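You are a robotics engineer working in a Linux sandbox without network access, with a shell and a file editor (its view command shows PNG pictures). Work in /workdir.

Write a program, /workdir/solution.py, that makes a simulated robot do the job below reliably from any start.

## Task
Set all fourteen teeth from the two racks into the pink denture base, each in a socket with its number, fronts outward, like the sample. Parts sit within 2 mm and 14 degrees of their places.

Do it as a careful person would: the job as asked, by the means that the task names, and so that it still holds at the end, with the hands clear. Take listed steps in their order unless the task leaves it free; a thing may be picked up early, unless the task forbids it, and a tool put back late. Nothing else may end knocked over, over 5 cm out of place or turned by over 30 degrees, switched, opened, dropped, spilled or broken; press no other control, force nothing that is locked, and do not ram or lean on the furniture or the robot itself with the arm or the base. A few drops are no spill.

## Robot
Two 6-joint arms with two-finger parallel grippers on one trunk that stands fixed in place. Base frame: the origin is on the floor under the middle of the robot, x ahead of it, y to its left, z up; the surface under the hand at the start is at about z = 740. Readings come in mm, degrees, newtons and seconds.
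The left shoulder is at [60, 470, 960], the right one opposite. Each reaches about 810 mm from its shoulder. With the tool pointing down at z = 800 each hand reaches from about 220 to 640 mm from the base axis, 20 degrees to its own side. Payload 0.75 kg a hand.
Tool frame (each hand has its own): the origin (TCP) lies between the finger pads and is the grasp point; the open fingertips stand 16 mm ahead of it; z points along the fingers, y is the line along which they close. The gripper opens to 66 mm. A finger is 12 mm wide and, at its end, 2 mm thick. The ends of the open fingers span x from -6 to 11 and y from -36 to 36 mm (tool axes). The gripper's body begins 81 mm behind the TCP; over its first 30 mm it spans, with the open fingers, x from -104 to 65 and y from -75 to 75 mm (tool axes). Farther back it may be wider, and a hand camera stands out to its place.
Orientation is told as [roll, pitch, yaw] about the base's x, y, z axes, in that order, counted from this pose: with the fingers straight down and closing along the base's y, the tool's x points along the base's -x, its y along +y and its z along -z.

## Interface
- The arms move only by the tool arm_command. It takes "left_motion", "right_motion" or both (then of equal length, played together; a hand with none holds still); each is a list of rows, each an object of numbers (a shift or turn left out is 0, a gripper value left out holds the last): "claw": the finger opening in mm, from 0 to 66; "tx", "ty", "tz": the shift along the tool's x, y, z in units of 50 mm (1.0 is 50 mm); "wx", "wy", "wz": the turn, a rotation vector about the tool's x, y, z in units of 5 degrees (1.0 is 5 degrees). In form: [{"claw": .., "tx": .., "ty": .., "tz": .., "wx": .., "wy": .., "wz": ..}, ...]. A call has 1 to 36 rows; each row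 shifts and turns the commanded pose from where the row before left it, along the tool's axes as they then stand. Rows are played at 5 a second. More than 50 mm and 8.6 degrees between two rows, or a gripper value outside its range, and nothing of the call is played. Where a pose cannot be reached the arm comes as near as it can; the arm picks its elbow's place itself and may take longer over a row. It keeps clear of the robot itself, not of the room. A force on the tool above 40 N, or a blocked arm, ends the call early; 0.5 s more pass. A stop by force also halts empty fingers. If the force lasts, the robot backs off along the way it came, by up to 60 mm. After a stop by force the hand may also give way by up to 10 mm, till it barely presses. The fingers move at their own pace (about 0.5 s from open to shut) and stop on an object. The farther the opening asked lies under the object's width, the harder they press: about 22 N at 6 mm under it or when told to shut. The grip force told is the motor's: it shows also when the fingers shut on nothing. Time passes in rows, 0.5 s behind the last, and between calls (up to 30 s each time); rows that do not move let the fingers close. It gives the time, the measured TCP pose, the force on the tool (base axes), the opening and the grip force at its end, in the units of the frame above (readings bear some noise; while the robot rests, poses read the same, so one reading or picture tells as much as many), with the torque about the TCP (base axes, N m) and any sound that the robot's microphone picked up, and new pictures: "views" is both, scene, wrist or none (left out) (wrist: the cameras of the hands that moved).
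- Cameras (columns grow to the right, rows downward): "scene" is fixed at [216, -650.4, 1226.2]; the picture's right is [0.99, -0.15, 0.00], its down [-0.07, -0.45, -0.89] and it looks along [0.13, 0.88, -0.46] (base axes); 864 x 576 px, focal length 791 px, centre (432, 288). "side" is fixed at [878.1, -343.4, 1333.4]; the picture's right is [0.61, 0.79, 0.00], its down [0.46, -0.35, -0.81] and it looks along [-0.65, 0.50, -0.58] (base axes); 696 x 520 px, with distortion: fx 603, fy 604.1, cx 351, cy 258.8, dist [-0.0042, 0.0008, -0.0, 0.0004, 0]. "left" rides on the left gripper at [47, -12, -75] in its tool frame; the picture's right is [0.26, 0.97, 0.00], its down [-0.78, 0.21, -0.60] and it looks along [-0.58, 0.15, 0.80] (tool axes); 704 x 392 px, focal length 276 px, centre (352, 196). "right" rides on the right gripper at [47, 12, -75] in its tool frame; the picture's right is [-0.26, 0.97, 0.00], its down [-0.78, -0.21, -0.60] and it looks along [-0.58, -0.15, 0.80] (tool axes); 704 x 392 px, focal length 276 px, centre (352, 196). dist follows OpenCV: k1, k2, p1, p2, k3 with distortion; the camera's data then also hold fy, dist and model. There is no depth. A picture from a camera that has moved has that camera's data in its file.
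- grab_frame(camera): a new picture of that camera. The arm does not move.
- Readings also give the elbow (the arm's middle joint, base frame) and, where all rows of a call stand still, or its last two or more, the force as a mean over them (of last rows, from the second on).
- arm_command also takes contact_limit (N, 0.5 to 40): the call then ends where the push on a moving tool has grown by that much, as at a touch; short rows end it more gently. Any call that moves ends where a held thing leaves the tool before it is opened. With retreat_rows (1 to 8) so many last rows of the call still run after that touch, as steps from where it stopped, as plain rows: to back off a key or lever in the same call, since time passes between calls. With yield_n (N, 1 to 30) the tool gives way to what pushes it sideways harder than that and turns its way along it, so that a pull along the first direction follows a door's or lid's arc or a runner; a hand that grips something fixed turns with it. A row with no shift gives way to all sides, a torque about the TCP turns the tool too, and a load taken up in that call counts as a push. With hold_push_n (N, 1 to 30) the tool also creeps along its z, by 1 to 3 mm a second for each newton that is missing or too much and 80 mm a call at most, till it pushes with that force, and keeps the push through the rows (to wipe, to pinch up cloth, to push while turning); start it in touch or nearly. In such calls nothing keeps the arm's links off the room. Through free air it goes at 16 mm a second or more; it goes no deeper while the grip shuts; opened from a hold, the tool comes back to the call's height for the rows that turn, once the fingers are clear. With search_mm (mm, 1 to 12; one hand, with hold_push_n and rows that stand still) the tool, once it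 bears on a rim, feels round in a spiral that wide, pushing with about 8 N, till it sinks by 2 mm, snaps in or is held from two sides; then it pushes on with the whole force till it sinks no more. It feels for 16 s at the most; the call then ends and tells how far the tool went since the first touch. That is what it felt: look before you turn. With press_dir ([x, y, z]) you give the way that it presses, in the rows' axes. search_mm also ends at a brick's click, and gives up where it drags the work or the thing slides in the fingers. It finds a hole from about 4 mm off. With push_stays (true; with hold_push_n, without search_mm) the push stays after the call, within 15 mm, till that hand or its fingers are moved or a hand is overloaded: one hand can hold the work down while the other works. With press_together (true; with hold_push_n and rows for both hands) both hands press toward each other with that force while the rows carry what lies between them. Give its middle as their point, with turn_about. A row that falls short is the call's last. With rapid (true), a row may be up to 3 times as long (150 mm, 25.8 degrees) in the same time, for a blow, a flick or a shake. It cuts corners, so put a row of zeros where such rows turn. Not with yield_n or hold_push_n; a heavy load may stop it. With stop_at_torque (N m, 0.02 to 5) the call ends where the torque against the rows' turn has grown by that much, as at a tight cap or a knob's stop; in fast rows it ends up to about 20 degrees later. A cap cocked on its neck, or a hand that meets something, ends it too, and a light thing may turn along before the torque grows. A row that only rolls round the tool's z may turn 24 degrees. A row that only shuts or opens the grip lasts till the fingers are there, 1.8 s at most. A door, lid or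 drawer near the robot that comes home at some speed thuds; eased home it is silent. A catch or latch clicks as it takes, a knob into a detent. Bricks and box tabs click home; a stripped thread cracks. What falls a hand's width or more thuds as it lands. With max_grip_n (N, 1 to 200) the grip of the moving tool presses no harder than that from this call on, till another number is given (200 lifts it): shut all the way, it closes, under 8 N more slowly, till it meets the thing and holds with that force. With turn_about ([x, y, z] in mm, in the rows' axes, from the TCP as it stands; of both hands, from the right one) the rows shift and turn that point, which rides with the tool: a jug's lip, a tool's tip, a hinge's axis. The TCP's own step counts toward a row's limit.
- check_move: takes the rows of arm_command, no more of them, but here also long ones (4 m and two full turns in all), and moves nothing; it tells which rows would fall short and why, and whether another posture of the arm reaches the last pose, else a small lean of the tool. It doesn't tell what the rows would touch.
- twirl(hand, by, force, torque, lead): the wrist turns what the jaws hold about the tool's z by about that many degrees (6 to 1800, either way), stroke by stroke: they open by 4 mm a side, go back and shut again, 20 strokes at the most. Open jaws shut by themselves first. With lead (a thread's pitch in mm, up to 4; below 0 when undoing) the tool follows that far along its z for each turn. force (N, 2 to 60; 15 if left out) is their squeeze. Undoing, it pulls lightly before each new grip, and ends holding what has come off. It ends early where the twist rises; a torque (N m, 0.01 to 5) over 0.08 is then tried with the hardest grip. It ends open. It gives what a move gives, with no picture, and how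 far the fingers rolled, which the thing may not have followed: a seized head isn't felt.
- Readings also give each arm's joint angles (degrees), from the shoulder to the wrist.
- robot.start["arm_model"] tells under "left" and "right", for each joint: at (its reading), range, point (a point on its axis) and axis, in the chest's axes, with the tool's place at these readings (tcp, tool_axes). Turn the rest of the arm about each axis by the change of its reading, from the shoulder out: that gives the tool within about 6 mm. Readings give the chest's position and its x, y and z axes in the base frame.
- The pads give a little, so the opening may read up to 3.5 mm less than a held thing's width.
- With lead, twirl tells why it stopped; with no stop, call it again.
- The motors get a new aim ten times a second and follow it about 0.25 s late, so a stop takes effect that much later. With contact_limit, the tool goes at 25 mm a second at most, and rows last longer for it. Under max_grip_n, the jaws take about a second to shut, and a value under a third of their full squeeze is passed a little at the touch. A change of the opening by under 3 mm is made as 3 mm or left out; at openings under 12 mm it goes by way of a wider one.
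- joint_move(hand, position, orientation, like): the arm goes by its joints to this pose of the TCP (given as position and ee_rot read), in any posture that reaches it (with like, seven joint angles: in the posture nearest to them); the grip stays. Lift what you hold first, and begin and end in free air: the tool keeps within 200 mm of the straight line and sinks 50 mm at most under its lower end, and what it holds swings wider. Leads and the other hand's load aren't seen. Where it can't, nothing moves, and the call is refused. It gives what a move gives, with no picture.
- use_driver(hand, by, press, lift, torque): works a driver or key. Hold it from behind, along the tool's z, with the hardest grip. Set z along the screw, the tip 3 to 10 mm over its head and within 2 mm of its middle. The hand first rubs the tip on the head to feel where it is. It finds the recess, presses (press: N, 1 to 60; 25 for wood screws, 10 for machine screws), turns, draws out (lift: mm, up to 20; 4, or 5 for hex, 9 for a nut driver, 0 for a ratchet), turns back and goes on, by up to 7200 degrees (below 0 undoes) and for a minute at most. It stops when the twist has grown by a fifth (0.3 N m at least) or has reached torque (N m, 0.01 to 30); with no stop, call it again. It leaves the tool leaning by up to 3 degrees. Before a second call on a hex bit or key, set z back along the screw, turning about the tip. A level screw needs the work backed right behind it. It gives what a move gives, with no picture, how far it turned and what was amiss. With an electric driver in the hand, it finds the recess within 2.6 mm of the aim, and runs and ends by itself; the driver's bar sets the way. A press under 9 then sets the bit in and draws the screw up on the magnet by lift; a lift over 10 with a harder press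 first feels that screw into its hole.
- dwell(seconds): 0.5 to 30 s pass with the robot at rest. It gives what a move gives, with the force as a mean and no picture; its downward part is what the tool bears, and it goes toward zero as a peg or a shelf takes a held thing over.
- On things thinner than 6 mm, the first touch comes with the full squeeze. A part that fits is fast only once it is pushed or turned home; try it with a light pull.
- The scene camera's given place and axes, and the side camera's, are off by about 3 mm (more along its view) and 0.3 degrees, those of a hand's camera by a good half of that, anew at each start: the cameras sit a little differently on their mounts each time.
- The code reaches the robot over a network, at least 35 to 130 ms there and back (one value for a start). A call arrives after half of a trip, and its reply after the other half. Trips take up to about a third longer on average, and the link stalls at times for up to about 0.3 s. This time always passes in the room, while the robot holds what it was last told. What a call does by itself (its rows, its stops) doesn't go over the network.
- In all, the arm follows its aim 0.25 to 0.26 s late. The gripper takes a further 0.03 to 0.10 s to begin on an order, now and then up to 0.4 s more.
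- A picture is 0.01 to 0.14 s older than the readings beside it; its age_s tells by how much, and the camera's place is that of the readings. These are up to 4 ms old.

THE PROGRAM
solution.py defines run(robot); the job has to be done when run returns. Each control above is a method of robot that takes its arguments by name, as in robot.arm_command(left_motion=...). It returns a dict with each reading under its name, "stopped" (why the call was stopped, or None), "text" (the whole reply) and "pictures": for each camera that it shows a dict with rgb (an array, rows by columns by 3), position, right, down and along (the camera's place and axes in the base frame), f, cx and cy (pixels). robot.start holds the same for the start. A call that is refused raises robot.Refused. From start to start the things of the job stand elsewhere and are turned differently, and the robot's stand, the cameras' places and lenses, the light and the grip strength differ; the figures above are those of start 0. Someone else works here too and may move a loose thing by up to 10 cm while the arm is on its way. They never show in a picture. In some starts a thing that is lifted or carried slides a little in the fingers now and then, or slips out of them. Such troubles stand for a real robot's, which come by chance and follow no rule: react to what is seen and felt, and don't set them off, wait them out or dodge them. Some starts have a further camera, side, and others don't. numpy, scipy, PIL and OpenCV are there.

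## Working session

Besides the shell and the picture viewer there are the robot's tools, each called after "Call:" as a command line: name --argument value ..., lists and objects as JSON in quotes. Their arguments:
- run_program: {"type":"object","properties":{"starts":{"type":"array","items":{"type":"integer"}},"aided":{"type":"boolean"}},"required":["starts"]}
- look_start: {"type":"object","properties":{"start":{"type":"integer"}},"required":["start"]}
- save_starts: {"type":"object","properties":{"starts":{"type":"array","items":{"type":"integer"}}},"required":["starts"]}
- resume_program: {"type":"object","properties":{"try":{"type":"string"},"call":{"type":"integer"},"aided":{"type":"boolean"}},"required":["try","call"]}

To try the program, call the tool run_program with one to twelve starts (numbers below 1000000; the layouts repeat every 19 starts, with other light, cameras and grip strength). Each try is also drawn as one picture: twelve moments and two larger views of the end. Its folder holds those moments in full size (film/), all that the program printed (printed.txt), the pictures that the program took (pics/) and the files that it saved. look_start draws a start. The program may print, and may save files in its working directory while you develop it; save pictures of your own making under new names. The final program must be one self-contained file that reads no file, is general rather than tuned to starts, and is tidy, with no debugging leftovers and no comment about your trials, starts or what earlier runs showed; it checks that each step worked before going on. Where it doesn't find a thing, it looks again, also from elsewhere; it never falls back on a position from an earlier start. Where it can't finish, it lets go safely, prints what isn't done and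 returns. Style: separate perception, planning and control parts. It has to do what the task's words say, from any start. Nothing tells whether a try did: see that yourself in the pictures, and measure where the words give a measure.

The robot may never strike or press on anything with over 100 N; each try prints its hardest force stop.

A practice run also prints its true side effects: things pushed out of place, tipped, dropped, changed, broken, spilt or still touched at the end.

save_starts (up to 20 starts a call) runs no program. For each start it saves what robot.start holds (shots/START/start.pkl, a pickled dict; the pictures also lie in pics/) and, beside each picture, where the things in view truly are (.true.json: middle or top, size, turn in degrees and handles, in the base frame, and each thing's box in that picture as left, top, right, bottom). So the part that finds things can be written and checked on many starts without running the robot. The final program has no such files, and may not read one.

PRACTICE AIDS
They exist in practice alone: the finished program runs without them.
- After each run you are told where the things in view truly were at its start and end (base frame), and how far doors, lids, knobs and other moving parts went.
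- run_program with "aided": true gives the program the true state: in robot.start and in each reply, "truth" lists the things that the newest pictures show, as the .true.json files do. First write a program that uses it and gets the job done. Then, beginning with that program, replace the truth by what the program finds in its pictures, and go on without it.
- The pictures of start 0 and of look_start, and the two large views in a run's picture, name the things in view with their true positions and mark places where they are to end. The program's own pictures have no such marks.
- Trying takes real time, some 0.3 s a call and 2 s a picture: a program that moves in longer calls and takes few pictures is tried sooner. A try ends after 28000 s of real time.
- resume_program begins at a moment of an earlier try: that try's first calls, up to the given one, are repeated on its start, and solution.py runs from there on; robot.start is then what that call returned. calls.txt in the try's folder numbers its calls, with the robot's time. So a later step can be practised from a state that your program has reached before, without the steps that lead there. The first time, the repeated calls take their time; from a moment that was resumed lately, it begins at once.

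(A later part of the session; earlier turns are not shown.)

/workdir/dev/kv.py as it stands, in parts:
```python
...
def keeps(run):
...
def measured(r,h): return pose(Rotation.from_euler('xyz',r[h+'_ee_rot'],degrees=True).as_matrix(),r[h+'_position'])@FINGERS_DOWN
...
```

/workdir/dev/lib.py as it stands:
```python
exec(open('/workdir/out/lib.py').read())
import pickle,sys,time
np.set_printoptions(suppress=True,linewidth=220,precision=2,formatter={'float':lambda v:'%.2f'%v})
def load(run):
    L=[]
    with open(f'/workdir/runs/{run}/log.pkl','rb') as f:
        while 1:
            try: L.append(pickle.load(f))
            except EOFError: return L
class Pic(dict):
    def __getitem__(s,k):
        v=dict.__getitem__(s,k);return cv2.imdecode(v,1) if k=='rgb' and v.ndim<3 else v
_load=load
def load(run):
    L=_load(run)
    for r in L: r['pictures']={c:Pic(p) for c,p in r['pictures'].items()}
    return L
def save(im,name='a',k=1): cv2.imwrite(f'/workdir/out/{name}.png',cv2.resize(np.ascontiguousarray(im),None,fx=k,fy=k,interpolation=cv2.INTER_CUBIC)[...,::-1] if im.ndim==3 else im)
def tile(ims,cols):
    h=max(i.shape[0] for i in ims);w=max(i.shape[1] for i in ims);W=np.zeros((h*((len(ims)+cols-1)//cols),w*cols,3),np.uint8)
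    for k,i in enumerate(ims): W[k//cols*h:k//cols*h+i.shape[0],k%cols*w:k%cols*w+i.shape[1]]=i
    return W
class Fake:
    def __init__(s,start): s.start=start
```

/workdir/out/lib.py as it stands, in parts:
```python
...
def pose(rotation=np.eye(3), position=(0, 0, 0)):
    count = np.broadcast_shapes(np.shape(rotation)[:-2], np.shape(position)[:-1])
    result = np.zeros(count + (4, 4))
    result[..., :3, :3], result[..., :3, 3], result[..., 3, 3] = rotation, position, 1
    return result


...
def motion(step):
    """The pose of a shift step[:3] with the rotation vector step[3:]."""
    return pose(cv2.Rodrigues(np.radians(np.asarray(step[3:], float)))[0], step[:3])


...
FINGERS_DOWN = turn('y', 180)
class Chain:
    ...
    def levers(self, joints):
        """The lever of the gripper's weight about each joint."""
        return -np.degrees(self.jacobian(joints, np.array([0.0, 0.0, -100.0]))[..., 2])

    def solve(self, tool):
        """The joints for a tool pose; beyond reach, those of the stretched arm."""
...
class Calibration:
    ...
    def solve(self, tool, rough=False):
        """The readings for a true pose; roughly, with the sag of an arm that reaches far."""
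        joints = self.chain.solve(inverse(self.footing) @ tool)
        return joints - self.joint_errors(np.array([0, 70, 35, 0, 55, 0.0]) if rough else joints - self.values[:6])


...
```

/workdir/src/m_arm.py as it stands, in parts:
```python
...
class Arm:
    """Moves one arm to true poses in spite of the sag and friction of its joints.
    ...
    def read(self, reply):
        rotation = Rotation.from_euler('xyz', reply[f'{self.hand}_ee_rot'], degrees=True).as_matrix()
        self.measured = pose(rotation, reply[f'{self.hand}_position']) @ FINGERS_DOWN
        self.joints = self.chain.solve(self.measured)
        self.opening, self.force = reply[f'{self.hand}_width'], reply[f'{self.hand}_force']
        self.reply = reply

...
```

```bash
cd /workdir; export OMP_NUM_THREADS=1; cat dev/h6.py; f(){ awk -v a=$2 -v b=$3 '{n=substr($1,2)+0} n>=a&&n<=b' runs/014_start$1/out.txt | cut -c1-175; }; f 17 510 523 | grep -v "  sink"; python3 dev/h6.py 014_start17 512 518;  python3 dev/h6.py 014_start17 601 606; python3 dev/h6.py 014_start9 697 710; python3 dev/h6.py 014_start17 469 484; python3 dev/h6.py 014_start17 223 238
```

```text
exec(open('/workdir/dev/kv.py').read())
L,K,ch=keeps(sys.argv[1]);a,b=map(int,sys.argv[2:4]);cal={}
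for k in K:
    for d in k.get('views',[]):
        if k['n']<=b or d['hand'] not in cal: c=Calibration(ch[d['hand']],d['cal'][1]);c.values=d['cal'][0];cal[d['hand']]=c
for n in range(a,b+1):
    r=L[n];h='left' if 'left_motion' in r['kw'] else 'right' if 'right_motion' in r['kw'] else None
    if not h: print(n,r['call']);continue
    rows=r['kw'][h+'_motion'];j=ch[h].solve(measured(r,h));T=cal[h].tool(j);low=carry(T,finger_points(r[h+'_width']))[:,2].min();body=carry(T,BODY_POINTS)[:,2].min()
    print(n,h[0],len(rows),'mm',np.array([50*length([x['tx'],x['ty'],x['tz']]) for x in rows[:4]]).round(1),rows[0].get('claw',''),'tip',carry(T,FINGERTIP).round(1),'low %.1f body %.0f w %.1f'%(low,body,r[h+'_width']),'F',np.array(r[h+'_force']).round(),(r['stopped'] or '')[60:80])
#513 t1076 sunk [1.4 -0.8 6.3] -> [-0.4 -0.5 -4.8] room 5.4 5.4 6.8
#513 t1076 letting go [-0.4 -0.5 -4.8]
#516 STOP stopped in row 4 (left hand): the held thing left the tool; the commanded pose is now the measured one []
#516 t1079 TROUBLE the left arm stopped: stopped in row 4 (left hand): the held thing left the tool; the commanded pose is now the measured one
#521 t1090 sight 0.88 0.41 [-0.1 -0.8 0.0 -0.0 0.0 1.3]
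#522 t1093 sight 0.84 0.50 [-0.1 -0.1 0.0 -0.0 -0.0 -0.1]
#522 t1093 seats 2 [('6 left', '1.00', 1), ('5 left', '0.99', 1)]
#523 t1097 sight 0.90 0.49 [0.4 0.1 -0.0 0.0 -0.0 0.2]
#523 t1097 seats 3 [('6 left', '1.00', 2), ('5 left', '1.00', 2)]
#523 t1097 inspected | TRUE premola d[1.9 0.3 -0.1] yaw -66 tilt 0
#523 t1097 ----- premolar [428.5 192.7 747.8] for 4 left left lean 22 skew 0  w 8.2
512 l 2 mm [1.30 0.00]  tip [568.10 81.30 809.80] low 807.5 body 856 w 6.8 F [-11.00 7.00 4.00] 
513 l 2 mm [1.20 0.00]  tip [568.10 81.30 809.80] low 807.5 body 856 w 6.8 F [-10.00 7.00 5.00] 
514 grab_frame
515 l 2 mm [22.80 0.00] 10.8 tip [568.10 82.20 805.70] low 803.4 body 852 w 13.2 F [13.00 -9.00 0.00] 
516 l 6 mm [19.00 6.50 6.50 6.50]  tip [569.60 81.80 833.20] low 830.8 body 879 w 16.2 F [-1.00 0.00 -0.00] the commanded pose i
517 l 2 mm [23.30 0.00] 10.8 tip [570.50 81.20 835.50] low 833.1 body 881 w 11.2 F [-1.00 1.00 -5.00] 
518 l 6 mm [29.10 10.00 10.00 10.00]  tip [571.90 78.50 893.50] low 890.9 body 936 w 11.2 F [8.00 -5.00 1.00] 
601 l 2 mm [2.60 0.00]  tip [519.30 70.60 809.50] low 807.5 body 862 w 8.5 F [-3.00 2.00 4.00] 
602 l 2 mm [1.20 0.00]  tip [519.40 70.50 808.80] low 806.8 body 861 w 8.5 F [-10.00 7.00 3.00] 
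603 grab_frame
604 l 2 mm [18.70 0.00] 12.5 tip [519.50 70.80 807.50] low 805.5 body 860 w 13.2 F [3.00 -2.00 0.00] 
605 l 6 mm [22.00 6.50 6.50 6.50]  tip [523.30 69.20 825.00] low 823.0 body 877 w 12.5 F [-1.00 0.00 -1.00] the commanded pose i
606 l 2 mm [22.50 0.00] 12.5 tip [524.10 68.30 827.60] low 825.6 body 879 w 12.5 F [-4.00 2.00 -4.00] 
697 l 8 mm [30.60 28.50 46.10 40.50] 16.178524374961853 tip [391.40 -91.70 797.90] low 796.0 body 851 w 16.8 F [2.00 -4.00 -0.00] 
698 l 5 mm [24.30 10.60 10.60 0.00]  tip [391.70 -91.50 770.50] low 768.6 body 824 w 16.8 F [2.00 -6.00 -0.00] 
699 l 7 mm [16.10 4.10 4.10 4.20]  tip [392.90 -89.80 753.00] low 751.1 body 807 w 16.8 F [-3.00 7.00 -1.00] 
700 l 3 mm [14.80 0.00 14.90]  tip [393.20 -90.20 754.70] low 752.9 body 809 w 16.8 F [2.00 -0.00 0.00] 
701 l 3 mm [14.40 0.00 14.50]  tip [392.70 -89.60 756.30] low 754.4 body 811 w 16.8 F [-7.00 11.00 -0.00] 
702 l 3 mm [14.00 0.00 14.00]  tip [393.80 -90.20 757.30] low 755.5 body 813 w 16.8 F [-7.00 13.00 2.00] 
703 l 3 mm [13.90 0.00 13.90]  tip [393.10 -89.00 753.20] low 751.2 body 809 w 16.8 F [-0.00 4.00 -2.00] 
704 l 3 mm [13.90 0.00 13.70]  tip [393.30 -90.40 758.20] low 756.3 body 814 w 16.8 F [-4.00 6.00 0.00] 
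705 l 3 mm [13.60 0.00 13.70]  tip [393.30 -91.40 760.10] low 758.2 body 816 w 16.8 F [-6.00 14.00 1.00] 
706 l 3 mm [13.40 0.00 13.40]  tip [394.00 -91.90 760.50] low 758.5 body 817 w 16.8 F [2.00 -3.00 2.00] 
707 l 3 mm [13.50 0.00 13.50]  tip [394.70 -92.40 763.80] low 761.9 body 821 w 16.8 F [-8.00 16.00 2.00] 
708 l 3 mm [13.50 0.00 13.50]  tip [396.30 -96.00 780.40] low 778.5 body 836 w 16.8 F [-11.00 22.00 5.00] 
709 l 3 mm [14.40 0.00 13.90]  tip [399.70 -100.10 804.40] low 802.4 body 859 w 16.8 F [5.00 -8.00 1.00] ts limit at 40 N (th
710 l 2 mm [25.90 0.00] 16.178524374961853 tip [400.50 -101.60 807.40] low 805.4 body 861 w 16.8 F [-1.00 2.00 -4.00] 
469 l 9 mm [23.20 22.00 30.50 32.90] 16.178524374961853 tip [430.40 191.50 796.90] low 794.6 body 844 w 16.5 F [1.00 -0.00 -0.00] 
470 l 5 mm [20.10 10.20 10.20 0.00]  tip [430.00 191.90 769.40] low 767.0 body 816 w 16.5 F [-1.00 2.00 -1.00] 
471 l 6 mm [13.90 4.80 4.80 4.80]  tip [428.10 191.20 753.30] low 750.9 body 800 w 16.5 F [-5.00 6.00 1.00] 
472 l 3 mm [11.00 0.00 10.80]  tip [428.70 191.40 753.40] low 751.0 body 800 w 16.5 F [-8.00 8.00 0.00] 
473 l 3 mm [10.90 0.00 10.80]  tip [428.60 191.80 752.90] low 750.5 body 799 w 16.5 F [-9.00 8.00 1.00] 
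474 l 3 mm [11.00 0.00 10.90]  tip [428.90 191.70 751.90] low 749.5 body 798 w 16.5 F [-7.00 6.00 0.00] 
475 l 3 mm [11.10 0.00 11.00]  tip [428.20 193.50 749.20] low 746.7 body 794 w 16.5 F [-1.00 2.00 -1.00] 
476 l 3 mm [11.00 0.00 10.60]  tip [429.30 192.60 750.70] low 748.2 body 796 w 16.5 F [-7.00 7.00 -0.00] 
477 l 3 mm [1.00 0.00 0.30]  tip [429.90 192.00 752.90] low 750.4 body 798 w 16.5 F [-8.00 6.00 -0.00] 
478 l 3 mm [11.40 0.00 10.60]  tip [429.70 192.40 752.90] low 750.4 body 797 w 16.5 F [-9.00 7.00 -1.00] 
479 l 3 mm [10.70 0.00 10.70]  tip [430.00 193.40 751.90] low 749.3 body 795 w 16.5 F [-8.00 7.00 0.00] 
480 l 3 mm [10.50 0.00 10.60]  tip [430.60 191.50 754.30] low 751.7 body 798 w 16.5 F [-9.00 7.00 0.00] 
481 l 3 mm [10.50 0.00 10.50]  tip [430.60 192.00 753.90] low 751.2 body 797 w 16.5 F [-9.00 8.00 1.00] 
482 l 3 mm [10.80 0.00 10.70]  tip [429.20 192.90 752.20] low 749.4 body 794 w 16.5 F [-3.00 2.00 -1.00] 
483 l 3 mm [10.60 0.00 10.60]  tip [429.40 192.80 753.30] low 750.5 body 795 w 16.5 F [-9.00 8.00 -0.00] 
484 l 2 mm [3.00 0.00] 16.178524374961853 tip [432.00 190.40 758.60] low 755.9 body 800 w 16.5 F [-2.00 1.00 1.00] 
223 l 9 mm [28.70 39.10 38.00 41.50] 15.093024853616953 tip [457.20 -84.00 798.50] low 795.8 body 836 w 15.0 F [-7.00 9.00 -2.00] 
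224 l 5 mm [28.40 9.90 6.40 0.00]  tip [458.80 -81.60 767.10] low 764.3 body 805 w 15.0 F [6.00 -8.00 -2.00] 
225 l 5 mm [21.00 4.70 4.70 0.00]  tip [459.20 -82.60 751.00] low 748.2 body 789 w 15.0 F [4.00 -7.00 -2.00] 
226 l 3 mm [17.80 0.00 17.60]  tip [460.40 -82.70 753.30] low 750.5 body 790 w 15.0 F [6.00 -9.00 -2.00] 
227 l 3 mm [2.30 0.00 2.20]  tip [459.30 -82.60 752.30] low 749.5 body 789 w 15.0 F [4.00 -6.00 -2.00] 
228 l 3 mm [0.50 0.00 0.30]  tip [459.30 -82.70 752.50] low 749.7 body 790 w 15.0 F [1.00 -1.00 -0.00] 
229 l 3 mm [0.60 0.00 0.40]  tip [459.50 -82.70 752.70] low 749.9 body 790 w 15.0 F [-2.00 1.00 -0.00] 
230 l 3 mm [0.60 0.00 0.50]  tip [459.90 -82.70 753.10] low 750.3 body 790 w 15.0 F [1.00 -3.00 -1.00] 
231 l 3 mm [0.70 0.00 0.50]  tip [460.30 -82.60 750.80] low 747.9 body 787 w 15.0 F [7.00 -12.00 -4.00] 
232 l 3 mm [17.20 0.00 17.20]  tip [458.60 -83.50 753.70] low 750.8 body 790 w 15.0 F [6.00 -10.00 -2.00] 
233 l 3 mm [17.50 0.00 16.50]  tip [458.20 -81.40 749.60] low 746.7 body 785 w 15.0 F [6.00 -9.00 -2.00] 
234 l 3 mm [16.80 0.00 17.10]  tip [460.30 -80.20 752.70] low 749.8 body 787 w 15.0 F [-2.00 3.00 -1.00] 
235 l 3 mm [2.30 0.00 1.80]  tip [459.50 -80.00 749.90] low 746.9 body 784 w 15.0 F [8.00 -11.00 -3.00] 
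236 l 3 mm [15.40 0.00 16.70]  tip [458.90 -82.00 752.20] low 749.1 body 785 w 15.0 F [2.00 -2.00 -2.00] 
237 l 3 mm [16.00 0.00 15.80]  tip [458.60 -80.90 749.30] low 746.2 body 781 w 15.0 F [8.00 -11.00 -3.00] 
238 l 2 mm [4.80 0.00] 15.093024853616953 tip [457.50 -78.00 745.00] low 742.0 body 777 w 15.0 F [6.00 -11.00 -2.00] 
```

```bash
cd /workdir; export OMP_NUM_THREADS=1; cat > dev/k5.py <<'EOF'
exec(open('/workdir/dev/kv.py').read())
rows=[]
for run in sys.argv[1:]:
    L=load(run)
    for n in range(2,len(L)-3):
        for h in('left','right'):
            m=L[n]['kw'].get(h+'_motion')
            if m and len(m)==2 and m[0].get('claw',0)>0 and L[n-1][h+'_grasp_force']>5:
                rows.append((round(m[0]['claw']-L[n-1][h+'_width']),L[n-1][h+'_width'],m[0]['claw'],[L[n+i][h+'_width'] for i in range(3)],round(L[n]['time']-L[n-1]['time'],1),run[4:]))
rows.sort()
for r in rows:
    if r[0]<8: print(r)
EOF
python3 dev/k5.py 014_start17 014_start5 013_start7 013_start6
cat > dev/k6.py <<'EOF'
exec(open('/workdir/dev/kv.py').read())
L,K,ch=keeps(sys.argv[1]);a,b=map(int,sys.argv[2:4]);h=sys.argv[4]
for n in range(a,b+1): print(n,'%.1f'%L[n]['time'],ch[h].solve(measured(L[n],h)),np.array(L[n][h+'_force']),np.array(L[n][h+'_torque']))
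EOF
python3 dev/k6.py 014_start9 698 711 left; python3 dev/k6.py 014_start17 224 238 left
```

```text
698 1345.8 [-62.50 72.50 33.03 11.50 52.95 -34.08] [2.30 -5.50 -0.50] [-0.14 -0.01 -0.04]
699 1348.0 [-62.19 73.85 33.72 11.26 50.84 -33.05] [-3.30 6.60 -1.10] [-0.14 -0.10 -0.04]
700 1349.2 [-62.25 74.44 32.08 11.26 52.41 -33.15] [1.60 -0.10 0.20] [0.20 0.02 0.06]
701 1350.4 [-62.32 75.00 30.48 11.16 54.28 -33.19] [-6.70 11.20 -0.50] [-0.13 -0.09 -0.04]
702 1351.6 [-62.31 75.65 28.91 11.18 55.50 -33.24] [-6.70 12.70 1.90] [-0.15 -0.10 -0.07]
703 1353.0 [-62.43 76.65 27.57 11.43 56.71 -33.54] [-0.50 3.70 -1.50] [-0.04 0.02 0.00]
704 1354.2 [-62.50 76.93 25.99 11.37 58.15 -33.45] [-3.60 5.50 0.20] [0.11 0.00 0.01]
705 1355.5 [-62.55 77.66 24.10 11.22 59.64 -33.42] [-6.50 14.00 0.80] [-0.15 -0.09 -0.03]
706 1356.7 [-62.53 78.59 22.08 11.10 61.07 -33.16] [1.80 -2.60 1.70] [0.15 0.03 0.05]
707 1357.9 [-62.52 79.42 19.69 10.98 62.97 -33.21] [-8.40 16.00 1.50] [-0.15 -0.14 -0.03]
708 1359.1 [-62.62 78.99 17.54 11.06 64.86 -33.25] [-10.70 21.70 4.80] [-0.16 -0.06 -0.08]
709 1360.9 [-62.67 78.28 14.70 11.36 67.14 -33.23] [5.10 -8.20 0.80] [0.13 0.14 0.04]
710 1361.9 [-62.65 78.12 14.55 11.33 66.97 -33.23] [-0.80 1.60 -4.00] [-0.11 -0.11 -0.03]
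711 1363.7 [-62.68 75.04 6.21 10.67 76.79 -30.95] [-2.20 6.00 6.90] [0.12 0.01 0.02]
224 544.1 [-55.71 70.86 41.48 7.11 33.56 -10.65] [6.00 -8.10 -1.60] [0.17 0.12 0.02]
225 545.9 [-55.69 73.10 40.10 6.98 32.98 -10.58] [3.60 -6.80 -2.30] [0.12 0.03 -0.01]
226 547.1 [-55.70 72.71 40.67 7.60 32.25 -11.13] [6.20 -9.00 -2.20] [0.15 0.12 0.07]
227 548.3 [-55.82 72.70 40.85 7.91 32.21 -11.50] [4.10 -6.30 -2.00] [0.15 0.04 0.02]
228 549.5 [-55.80 72.69 40.83 7.78 32.22 -11.30] [0.70 -1.10 -0.30] [0.15 0.04 0.01]
229 550.7 [-55.79 72.70 40.77 7.76 32.27 -11.25] [-1.90 1.00 -0.40] [0.19 0.03 -0.02]
230 551.9 [-55.77 72.64 40.84 7.77 32.16 -11.25] [0.70 -3.00 -1.10] [0.11 0.05 0.02]
231 553.0 [-55.78 72.72 41.34 8.23 31.22 -11.54] [6.90 -11.70 -3.70] [-0.03 0.03 -0.02]
232 554.2 [-56.01 72.17 41.99 8.70 30.86 -12.06] [6.30 -9.90 -2.20] [0.09 0.14 0.02]
233 555.6 [-55.90 72.16 42.87 8.67 29.96 -11.77] [6.10 -8.70 -2.30] [0.02 0.08 0.02]
234 556.8 [-55.62 71.43 44.10 8.39 28.61 -11.35] [-1.70 3.10 -0.80] [-0.19 -0.09 0.01]
235 557.9 [-55.63 71.43 44.85 8.37 27.53 -11.15] [7.70 -10.80 -3.20] [0.30 0.09 0.03]
236 559.1 [-55.76 70.95 45.86 8.70 25.90 -11.45] [2.30 -2.40 -2.00] [-0.12 -0.02 0.00]
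237 560.3 [-55.78 70.93 46.66 9.30 24.84 -11.91] [7.60 -10.70 -3.40] [0.06 0.06 0.01]
238 561.3 [-55.76 70.89 47.52 9.74 24.36 -12.26] [6.40 -10.90 -1.60] [0.22 0.23 0.05]Traceback (most recent call last):
  File "/workdir/dev/k5.py", line 8, in <module>
    if m and len(m)==2 and m[0].get('claw',0)>0 and L[n-1][h+'_grasp_force']>5:
                                                    ~~~~~~^^^^^^^^^^^^^^^^^^
KeyError: 'left_grasp_force'
```

```bash
cd /workdir; export OMP_NUM_THREADS=1; python3 - <<'EOF'
import pickle
f=open('/workdir/runs/014_start9/log.pkl','rb');pickle.load(f);pickle.load(f);pickle.load(f);d=pickle.load(f);print(d.keys());print(d['text'])
EOF
cat > dev/k7.py <<'EOF'
# residual of joints against the tracked aim
exec(open('/workdir/dev/kv.py').read())
L,K,ch=keeps(sys.argv[1]);a,b=map(int,sys.argv[2:4]);h=sys.argv[4];aim=measured(L[0],h);c=ch[h]
for n,r in enumerate(L):
    kw=r['kw'];ev=''
    if r['call']=='joint_move' and kw['hand']==h: aim=pose(Rotation.from_euler('xyz',kw['orientation'],degrees=True).as_matrix(),kw['position'])@FINGERS_DOWN;ev='jump';J=[c.solve(aim)]
    elif h+'_motion' in kw:
        J=[]
        for x in kw[h+'_motion']: aim=aim@motion([50*x['tx'],50*x['ty'],50*x['tz'],5*x['wx'],5*x['wy'],5*x['wz']]);J.append(c.solve(aim))
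        if r['stopped']: aim=measured(r,h);ev='STOP'
    else: continue
    j=c.solve(measured(r,h));res=j-c.solve(aim)-Arm.SAG*c.levers(j)-Arm.BIAS;J=np.array(J)
    if a<=n<=b: print(n,len(J),'rapid' if kw.get('rapid') else '     ',j.round(0).astype(int),res,'sh<=%.0f el>=%.0f'%(J[:,1].max(),J[:,2].min()),ev,[l[:80] for l in r['text'].split('\n') if 'short' in l or 'reach' in l])
EOF
python3 dev/k7.py 014_start9 660 709 left; python3 dev/k7.py 014_start17 205 238 left
```

```text
dict_keys(['stopped', 'text', 'time', 'left_position', 'left_ee_rot', 'left_force', 'left_torque', 'left_width', 'left_grasp_force', 'left_joint angles', 'left_elbow', 'right_position', 'right_ee_rot', 'right_force', 'right_torque', 'right_width', 'right_grasp_force', 'right_joint angles', 'right_elbow', "left joints allow a turn about the tool's z of", 'chest position', 'chest axes', 'truth', 'pictures', 'call', 'kw'])
time: 5.4
left_position: [420.2, 381.6, 886.8]
left_ee_rot: [0.0, 0.3, 5.9]
left_force: [3.4, -0.7, -1.0]
left_torque: [0.1, 0.2, -0.04]
left_width: 66.1
left_grasp_force: 0.0
left_joint angles: [13.7, 11.1, 0.0, 110.3, 0.1, 59.0, 19.6]
left_elbow: [173.0, 442.0, 1243.2]
right_position: [341.2, -419.3, 966.6]
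right_ee_rot: [0.0, 1.4, 10.0]
right_force: [3.9, 1.8, -1.4]
right_torque: [0.08, -0.21, -0.05]
right_width: 66.1
right_grasp_force: 0.2
right_joint angles: [10.2, -9.8, 0.0, 119.2, 0.0, 72.0, 0.2]
right_elbow: [67.0, -469.1, 1265.7]
left joints allow a turn about the tool's z of: [190.0, -150.0]
chest position: [-0.0, -0.1, 960.0]
chest axes: [[1.0, 0.0, 0.0], [0.0, 1.0, 0.0], [0.0, 0.0, 1.0]]
660 9 rapid [-29  52  79 -50  62 -52] [-0.18 -0.01 -0.33 0.13 0.02 -0.17] sh<=52 el>=61  []
661 5       [-29  56  79 -51  59 -49] [-0.10 0.19 -0.15 -0.02 -0.28 -0.23] sh<=56 el>=78  []
662 5       [-29  58  78 -51  59 -49] [-0.14 0.41 -0.44 -0.08 -0.12 -0.31] sh<=58 el>=78  []
663 3       [-29  58  78 -51  59 -49] [-0.30 0.17 -0.25 0.21 -0.11 -0.33] sh<=57 el>=78  []
664 3       [-29  58  78 -51  59 -49] [-0.20 0.17 -0.22 -0.02 -0.33 -0.04] sh<=57 el>=78  []
665 3       [-28  58  78 -51  60 -49] [-0.13 0.10 -0.19 0.01 -0.01 -0.21] sh<=57 el>=78  []
666 3       [-28  58  78 -51  60 -49] [-0.16 0.11 -0.15 0.05 -0.24 -0.13] sh<=57 el>=78  []
667 3       [-28  58  78 -51  60 -49] [-0.15 0.12 -0.20 0.10 -0.06 -0.24] sh<=57 el>=78  []
668 3       [-28  58  78 -52  60 -49] [-0.09 0.20 -0.14 -0.20 -0.12 0.02] sh<=58 el>=78  []
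669 3       [-28  58  77 -51  60 -49] [-0.11 0.21 -0.32 0.09 0.00 -0.07] sh<=57 el>=78  []
670 2       [-28  59  78 -52  60 -48] [0.04 -1.28 -0.01 -0.41 -0.16 0.45] sh<=59 el>=77  []
671 2       [-28  59  78 -52  60 -48] [0.04 -1.50 -0.07 -0.37 -0.13 0.34] sh<=59 el>=77  []
673 2       [-28  59  77 -52  60 -49] [-0.10 0.26 -0.34 -0.18 -0.13 -0.14] sh<=57 el>=77  []
674 6       [-28  55  78 -51  62 -51] [-0.09 0.36 -0.50 -0.23 -0.13 0.01] sh<=55 el>=78  []
675 10 rapid [-49  68  25  -1  72  -1] [-0.11 0.33 -0.48 0.04 0.08 -0.36] sh<=67 el>=24  []
676 10 rapid [-33  62  44 -42  63  79] [-0.20 0.19 -0.71 0.37 0.07 -0.44] sh<=65 el>=26  []
677 4       [-33  63  45 -42  62  81] [-0.07 0.10 -0.44 0.17 -0.10 -0.04] sh<=63 el>=45  []
678 3       [-33  63  44 -42  63  80] [-0.05 0.13 -0.81 0.32 0.15 -0.31] sh<=61 el>=45  []
679 3       [-33  63  44 -42  63  80] [-0.08 -0.03 -0.31 0.21 -0.13 -0.13] sh<=63 el>=44  []
680 3       [-33  64  44 -42  63  80] [-0.06 0.21 -0.28 0.29 -0.09 -0.40] sh<=63 el>=44  []
681 5       [-33  64  45 -43  61  81] [-0.09 0.33 -0.61 0.26 -0.06 -0.42] sh<=63 el>=45  []
682 3       [-33  64  45 -43  61  81] [-0.09 0.15 -0.17 0.12 -0.44 -0.12] sh<=62 el>=45  []
683 3       [-33  64  45 -43  61  81] [-0.08 0.17 -0.20 0.02 -0.52 -0.00] sh<=62 el>=45  []
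684 3       [-33  64  45 -43  61  81] [-0.11 0.21 -0.25 0.09 -0.50 -0.02] sh<=62 el>=45  []
685 3       [-33  64  45 -43  62  81] [0.02 0.07 0.05 0.07 -0.13 0.02] sh<=62 el>=45  []
686 3       [-33  64  45 -43  61  82] [0.02 0.21 -0.24 -0.15 -0.19 0.39] sh<=62 el>=45  []
687 3       [-33  64  46 -43  61  82] [-0.06 0.10 0.37 -0.07 -0.53 0.38] sh<=62 el>=45  []
688 2       [-33  65  45 -43  61  82] [-0.06 -1.28 -0.20 -0.09 -0.23 0.37] sh<=64 el>=45  []
689 2       [-33  65  45 -43  61  82] [-0.04 -1.24 -0.23 0.06 -0.33 -0.30] sh<=65 el>=45  []
690 3       [-33  65  45 -43  61  82] [-0.07 0.22 -0.05 -0.05 -0.24 0.37] sh<=63 el>=45  []
692 2       [-33  65  45 -43  61  82] [-0.07 0.09 0.10 0.09 -0.32 -0.02] sh<=63 el>=45  []
693 6       [-33  63  44 -42  63  79] [-0.05 0.32 -0.59 0.19 -0.12 -0.29] sh<=61 el>=44  []
694 5 rapid [-34  69  29 -32  70  79] [-0.04 0.49 -1.26 0.22 0.15 -0.40] sh<=68 el>=29  []
695 11 rapid [-48  54  59  16  38 -33] [-0.28 0.57 -0.98 -0.02 0.47 -0.35] sh<=65 el>=30  []
696 8 rapid [-57  65  42  43  63 -88] [-0.01 0.23 -0.58 -0.14 0.03 -0.22] sh<=65 el>=42  []
697 8 rapid [-62  70  33  11  56 -33] [-0.10 0.63 -1.32 -0.06 0.05 0.02] sh<=69 el>=33  []
698 5       [-63  72  33  12  53 -34] [-0.11 0.62 -1.67 0.02 0.57 -0.17] sh<=71 el>=34  []
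699 7       [-62  74  34  11  51 -33] [-0.03 0.72 -1.60 -0.14 0.56 0.15] sh<=73 el>=34  []
700 3       [-62  74  32  11  52 -33] [-0.07 0.68 -1.79 -0.02 0.71 -0.05] sh<=73 el>=33  []
701 3       [-62  75  30  11  54 -33] [-0.07 0.49 -1.75 -0.11 1.05 -0.03] sh<=74 el>=32  []
702 3       [-62  76  29  11  56 -33] [-0.05 0.41 -1.73 -0.02 0.83 -0.05] sh<=75 el>=30  []
703 3       [-62  77  28  11  57 -34] [-0.08 0.69 -1.49 0.21 0.64 -0.32] sh<=75 el>=29  []
704 3       [-63  77  26  11  58 -33] [-0.05 0.32 -1.73 -0.03 0.92 -0.01] sh<=76 el>=27  []
705 3       [-63  78  24  11  60 -33] [-0.06 0.32 -2.05 -0.13 1.03 -0.04] sh<=77 el>=26  []
706 3       [-63  79  22  11  61 -33] [-0.04 0.38 -2.18 -0.15 0.87 0.19] sh<=78 el>=24  []
707 3       [-63  79  20  11  63 -33] [0.00 0.26 -2.55 -0.18 1.15 -0.03] sh<=78 el>=22  []
708 3       [-63  79  18  11  65 -33] [-0.06 -1.31 -2.31 -0.02 1.16 -0.04] sh<=80 el>=19  []
709 3       [-63  78  15  11  67 -33] [0.00 -1.80 -0.45 0.00 -0.03 0.00] sh<=81 el>=17 STOP []
205 3       [-34  64  44 -23  47  47] [0.06 -0.19 0.02 -0.01 0.33 0.23] sh<=63 el>=43  []
206 3       [-34  64  43 -23  47  47] [0.04 -0.07 -0.19 0.10 0.28 -0.00] sh<=63 el>=43  []
207 3       [-34  64  44 -23  46  47] [-0.02 -0.34 0.52 0.06 -0.50 0.10] sh<=63 el>=43  []
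208 3       [-34  64  44 -23  46  47] [-0.01 -0.13 0.32 -0.02 -0.20 0.17] sh<=62 el>=43  []
209 3       [-34  64  44 -23  46  47] [0.01 -0.21 0.19 -0.13 -0.01 0.32] sh<=63 el>=44  []
210 3       [-34  64  44 -23  46  47] [0.01 -0.19 0.14 -0.01 0.03 0.11] sh<=63 el>=44  []
211 2       [-34  64  44 -23  46  47] [0.01 -2.09 0.28 -0.08 -0.28 0.29] sh<=65 el>=44  []
212 4       [-34  65  42 -22  48  46] [-0.12 0.08 -0.07 0.41 0.28 -0.16] sh<=65 el>=42  []
213 3       [-34  65  43 -22  47  45] [-0.11 -0.21 0.35 0.39 -0.25 -0.12] sh<=63 el>=42  []
214 3       [-34  65  43 -22  47  46] [-0.02 -0.18 0.20 -0.01 -0.08 0.26] sh<=63 el>=42  []
215 2       [-34  65  43 -22  47  46] [-0.05 -1.78 -0.04 -0.01 0.09 0.17] sh<=65 el>=42  []
216 2       [-34  65  43 -22  47  46] [-0.06 -1.92 0.27 -0.16 -0.45 0.37] sh<=66 el>=42  []
217 2       [-34  66  43 -22  47  46] [-0.05 -1.88 0.14 -0.18 -0.48 0.40] sh<=66 el>=42  []
219 2       [-34  66  42 -22  47  46] [0.03 0.09 -0.29 -0.01 0.20 0.15] sh<=64 el>=42  []
220 6       [-34  64  41 -21  50  44] [-0.04 0.24 -0.47 0.23 0.04 0.01] sh<=62 el>=40  []
221 5 rapid [-32  59  49 -25  53  58] [0.09 -0.03 -0.08 0.14 -0.07 0.04] sh<=59 el>=42  []
222 12 rapid [-47  58  52  30  52 -64] [0.02 -0.38 0.70 0.10 -0.28 -0.29] sh<=58 el>=49  []
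223 9 rapid [-56  68  41   7  37 -10] [-0.16 -0.17 0.05 0.05 0.14 -0.15] sh<=68 el>=40  []
224 5       [-56  71  41   7  34 -11] [0.06 -0.17 0.58 0.17 -0.38 -0.08] sh<=71 el>=40  []
225 5       [-56  73  40   7  33 -11] [0.01 0.06 0.03 -0.19 0.21 0.28] sh<=73 el>=39  []
226 3       [-56  73  41   8  32 -11] [-0.03 -0.35 0.71 0.68 -0.63 -0.47] sh<=71 el>=40  []
227 3       [-56  73  41   8  32 -11] [-0.07 -0.14 0.33 0.41 -0.14 -0.40] sh<=71 el>=40  []
228 3       [-56  73  41   8  32 -11] [-0.01 -0.14 0.12 -0.03 0.22 0.10] sh<=71 el>=40  []
229 3       [-56  73  41   8  32 -11] [-0.00 -0.13 0.09 0.03 0.27 0.00] sh<=71 el>=40  []
230 3       [-56  73  41   8  32 -11] [0.01 -0.19 0.19 0.07 0.11 -0.03] sh<=71 el>=40  []
231 3       [-56  73  41   8  31 -12] [-0.03 -0.08 0.64 0.52 -0.76 -0.32] sh<=71 el>=40  []
232 3       [-56  72  42   9  31 -12] [-0.17 -0.47 0.80 0.57 -0.42 -0.62] sh<=71 el>=41  []
233 3       [-56  72  43   9  30 -12] [-0.03 -0.30 1.04 0.07 -0.64 0.19] sh<=72 el>=41  []
234 3       [-56  71  44   8  29 -11] [0.21 -0.74 1.38 -0.19 -0.83 0.41] sh<=70 el>=42  []
235 3       [-56  71  45   8  28 -11] [0.14 -0.22 0.91 -0.02 -0.42 0.30] sh<=70 el>=44  []
236 3       [-56  71  46   9  26 -11] [-0.02 -0.58 1.16 0.33 -0.86 -0.20] sh<=70 el>=44  []
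237 3       [-56  71  47   9  25 -12] [-0.01 -0.28 0.96 0.70 -0.52 -0.45] sh<=71 el>=45  []
238 2       [-56  71  48  10  24 -12] [0.03 -0.25 1.01 0.53 -0.61 -0.44] sh<=69 el>=46  []
```

```bash
cd /workdir; wc -l src/*.py; ls runs | tail -20; ls dev
```

```text
   159 src/a_head.py
    91 src/b_parts.py
   117 src/bb_teeth.py
   232 src/c_view.py
   177 src/d_base.py
    69 src/e_spot.py
   337 src/f_fit.py
    77 src/f_seat.py
    38 src/g_table.py
   457 src/k_plan.py
   196 src/m_arm.py
    94 src/n_survey.py
   441 src/p_job.py
  2485 total
010_start0
010_start14
011_start0
011_start14
012_start0
012_start12
012_start14
012_start9
013_start1
013_start12
013_start2
013_start4
013_start6
013_start7
014_start10
014_start11
014_start17
014_start3
014_start5
014_start9
a1.py
a10.py
a11.py
a2.py
a3.py
a4.py
a5.py
a6.py
a7.py
a8.py
a9.py
a9b.py
arm.py
b1.py
b2.py
b3.py
b4.py
b5.py
b6.py
b7.py
base.py
bb_teeth_fit.py
bs.py
build.sh
c1.py
c2.py
c3.py
closeinst_off.py
d1.py
d2.py
d3.py
d4.py
d5.py
d6.py
d7.py
d8.py
d9.py
e1.py
e2.py
e3.py
e4.py
e5.py
e6.py
f1.py
f2.py
f3.py
f4.py
f5.py
f6.py
f7.py
f8.py
f9.py
f_fit_old.py
fitshape.py
g1.py
g2.py
g3.py
g4.py
g5.py
g6.py
h1.py
h10.py
h11.py
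h12.py
h2.py
h3.py
h4.py
h5.py
h6.py
h7.py
h8.py
h9.py
i1.py
i2.py
i3.py
i4.py
i5.py
i6.py
insp.py
j1.py
j10.py
j11.py
j12.py
j13.py
j14.py
j15.py
j2.py
j3.py
j4.py
j5.py
j6.py
j7.py
j8.py
j9.py
k1.py
k2.py
k3.py
k4.py
k5.py
k6.py
k7.py
kin.py
kv.py
lib.py
mk.sh
mont.py
relief_off.py
rp.py
showfit.py
sm.sh
summ.py
t1.py
t2.py
teeth.py
v.py
wrap.py
```

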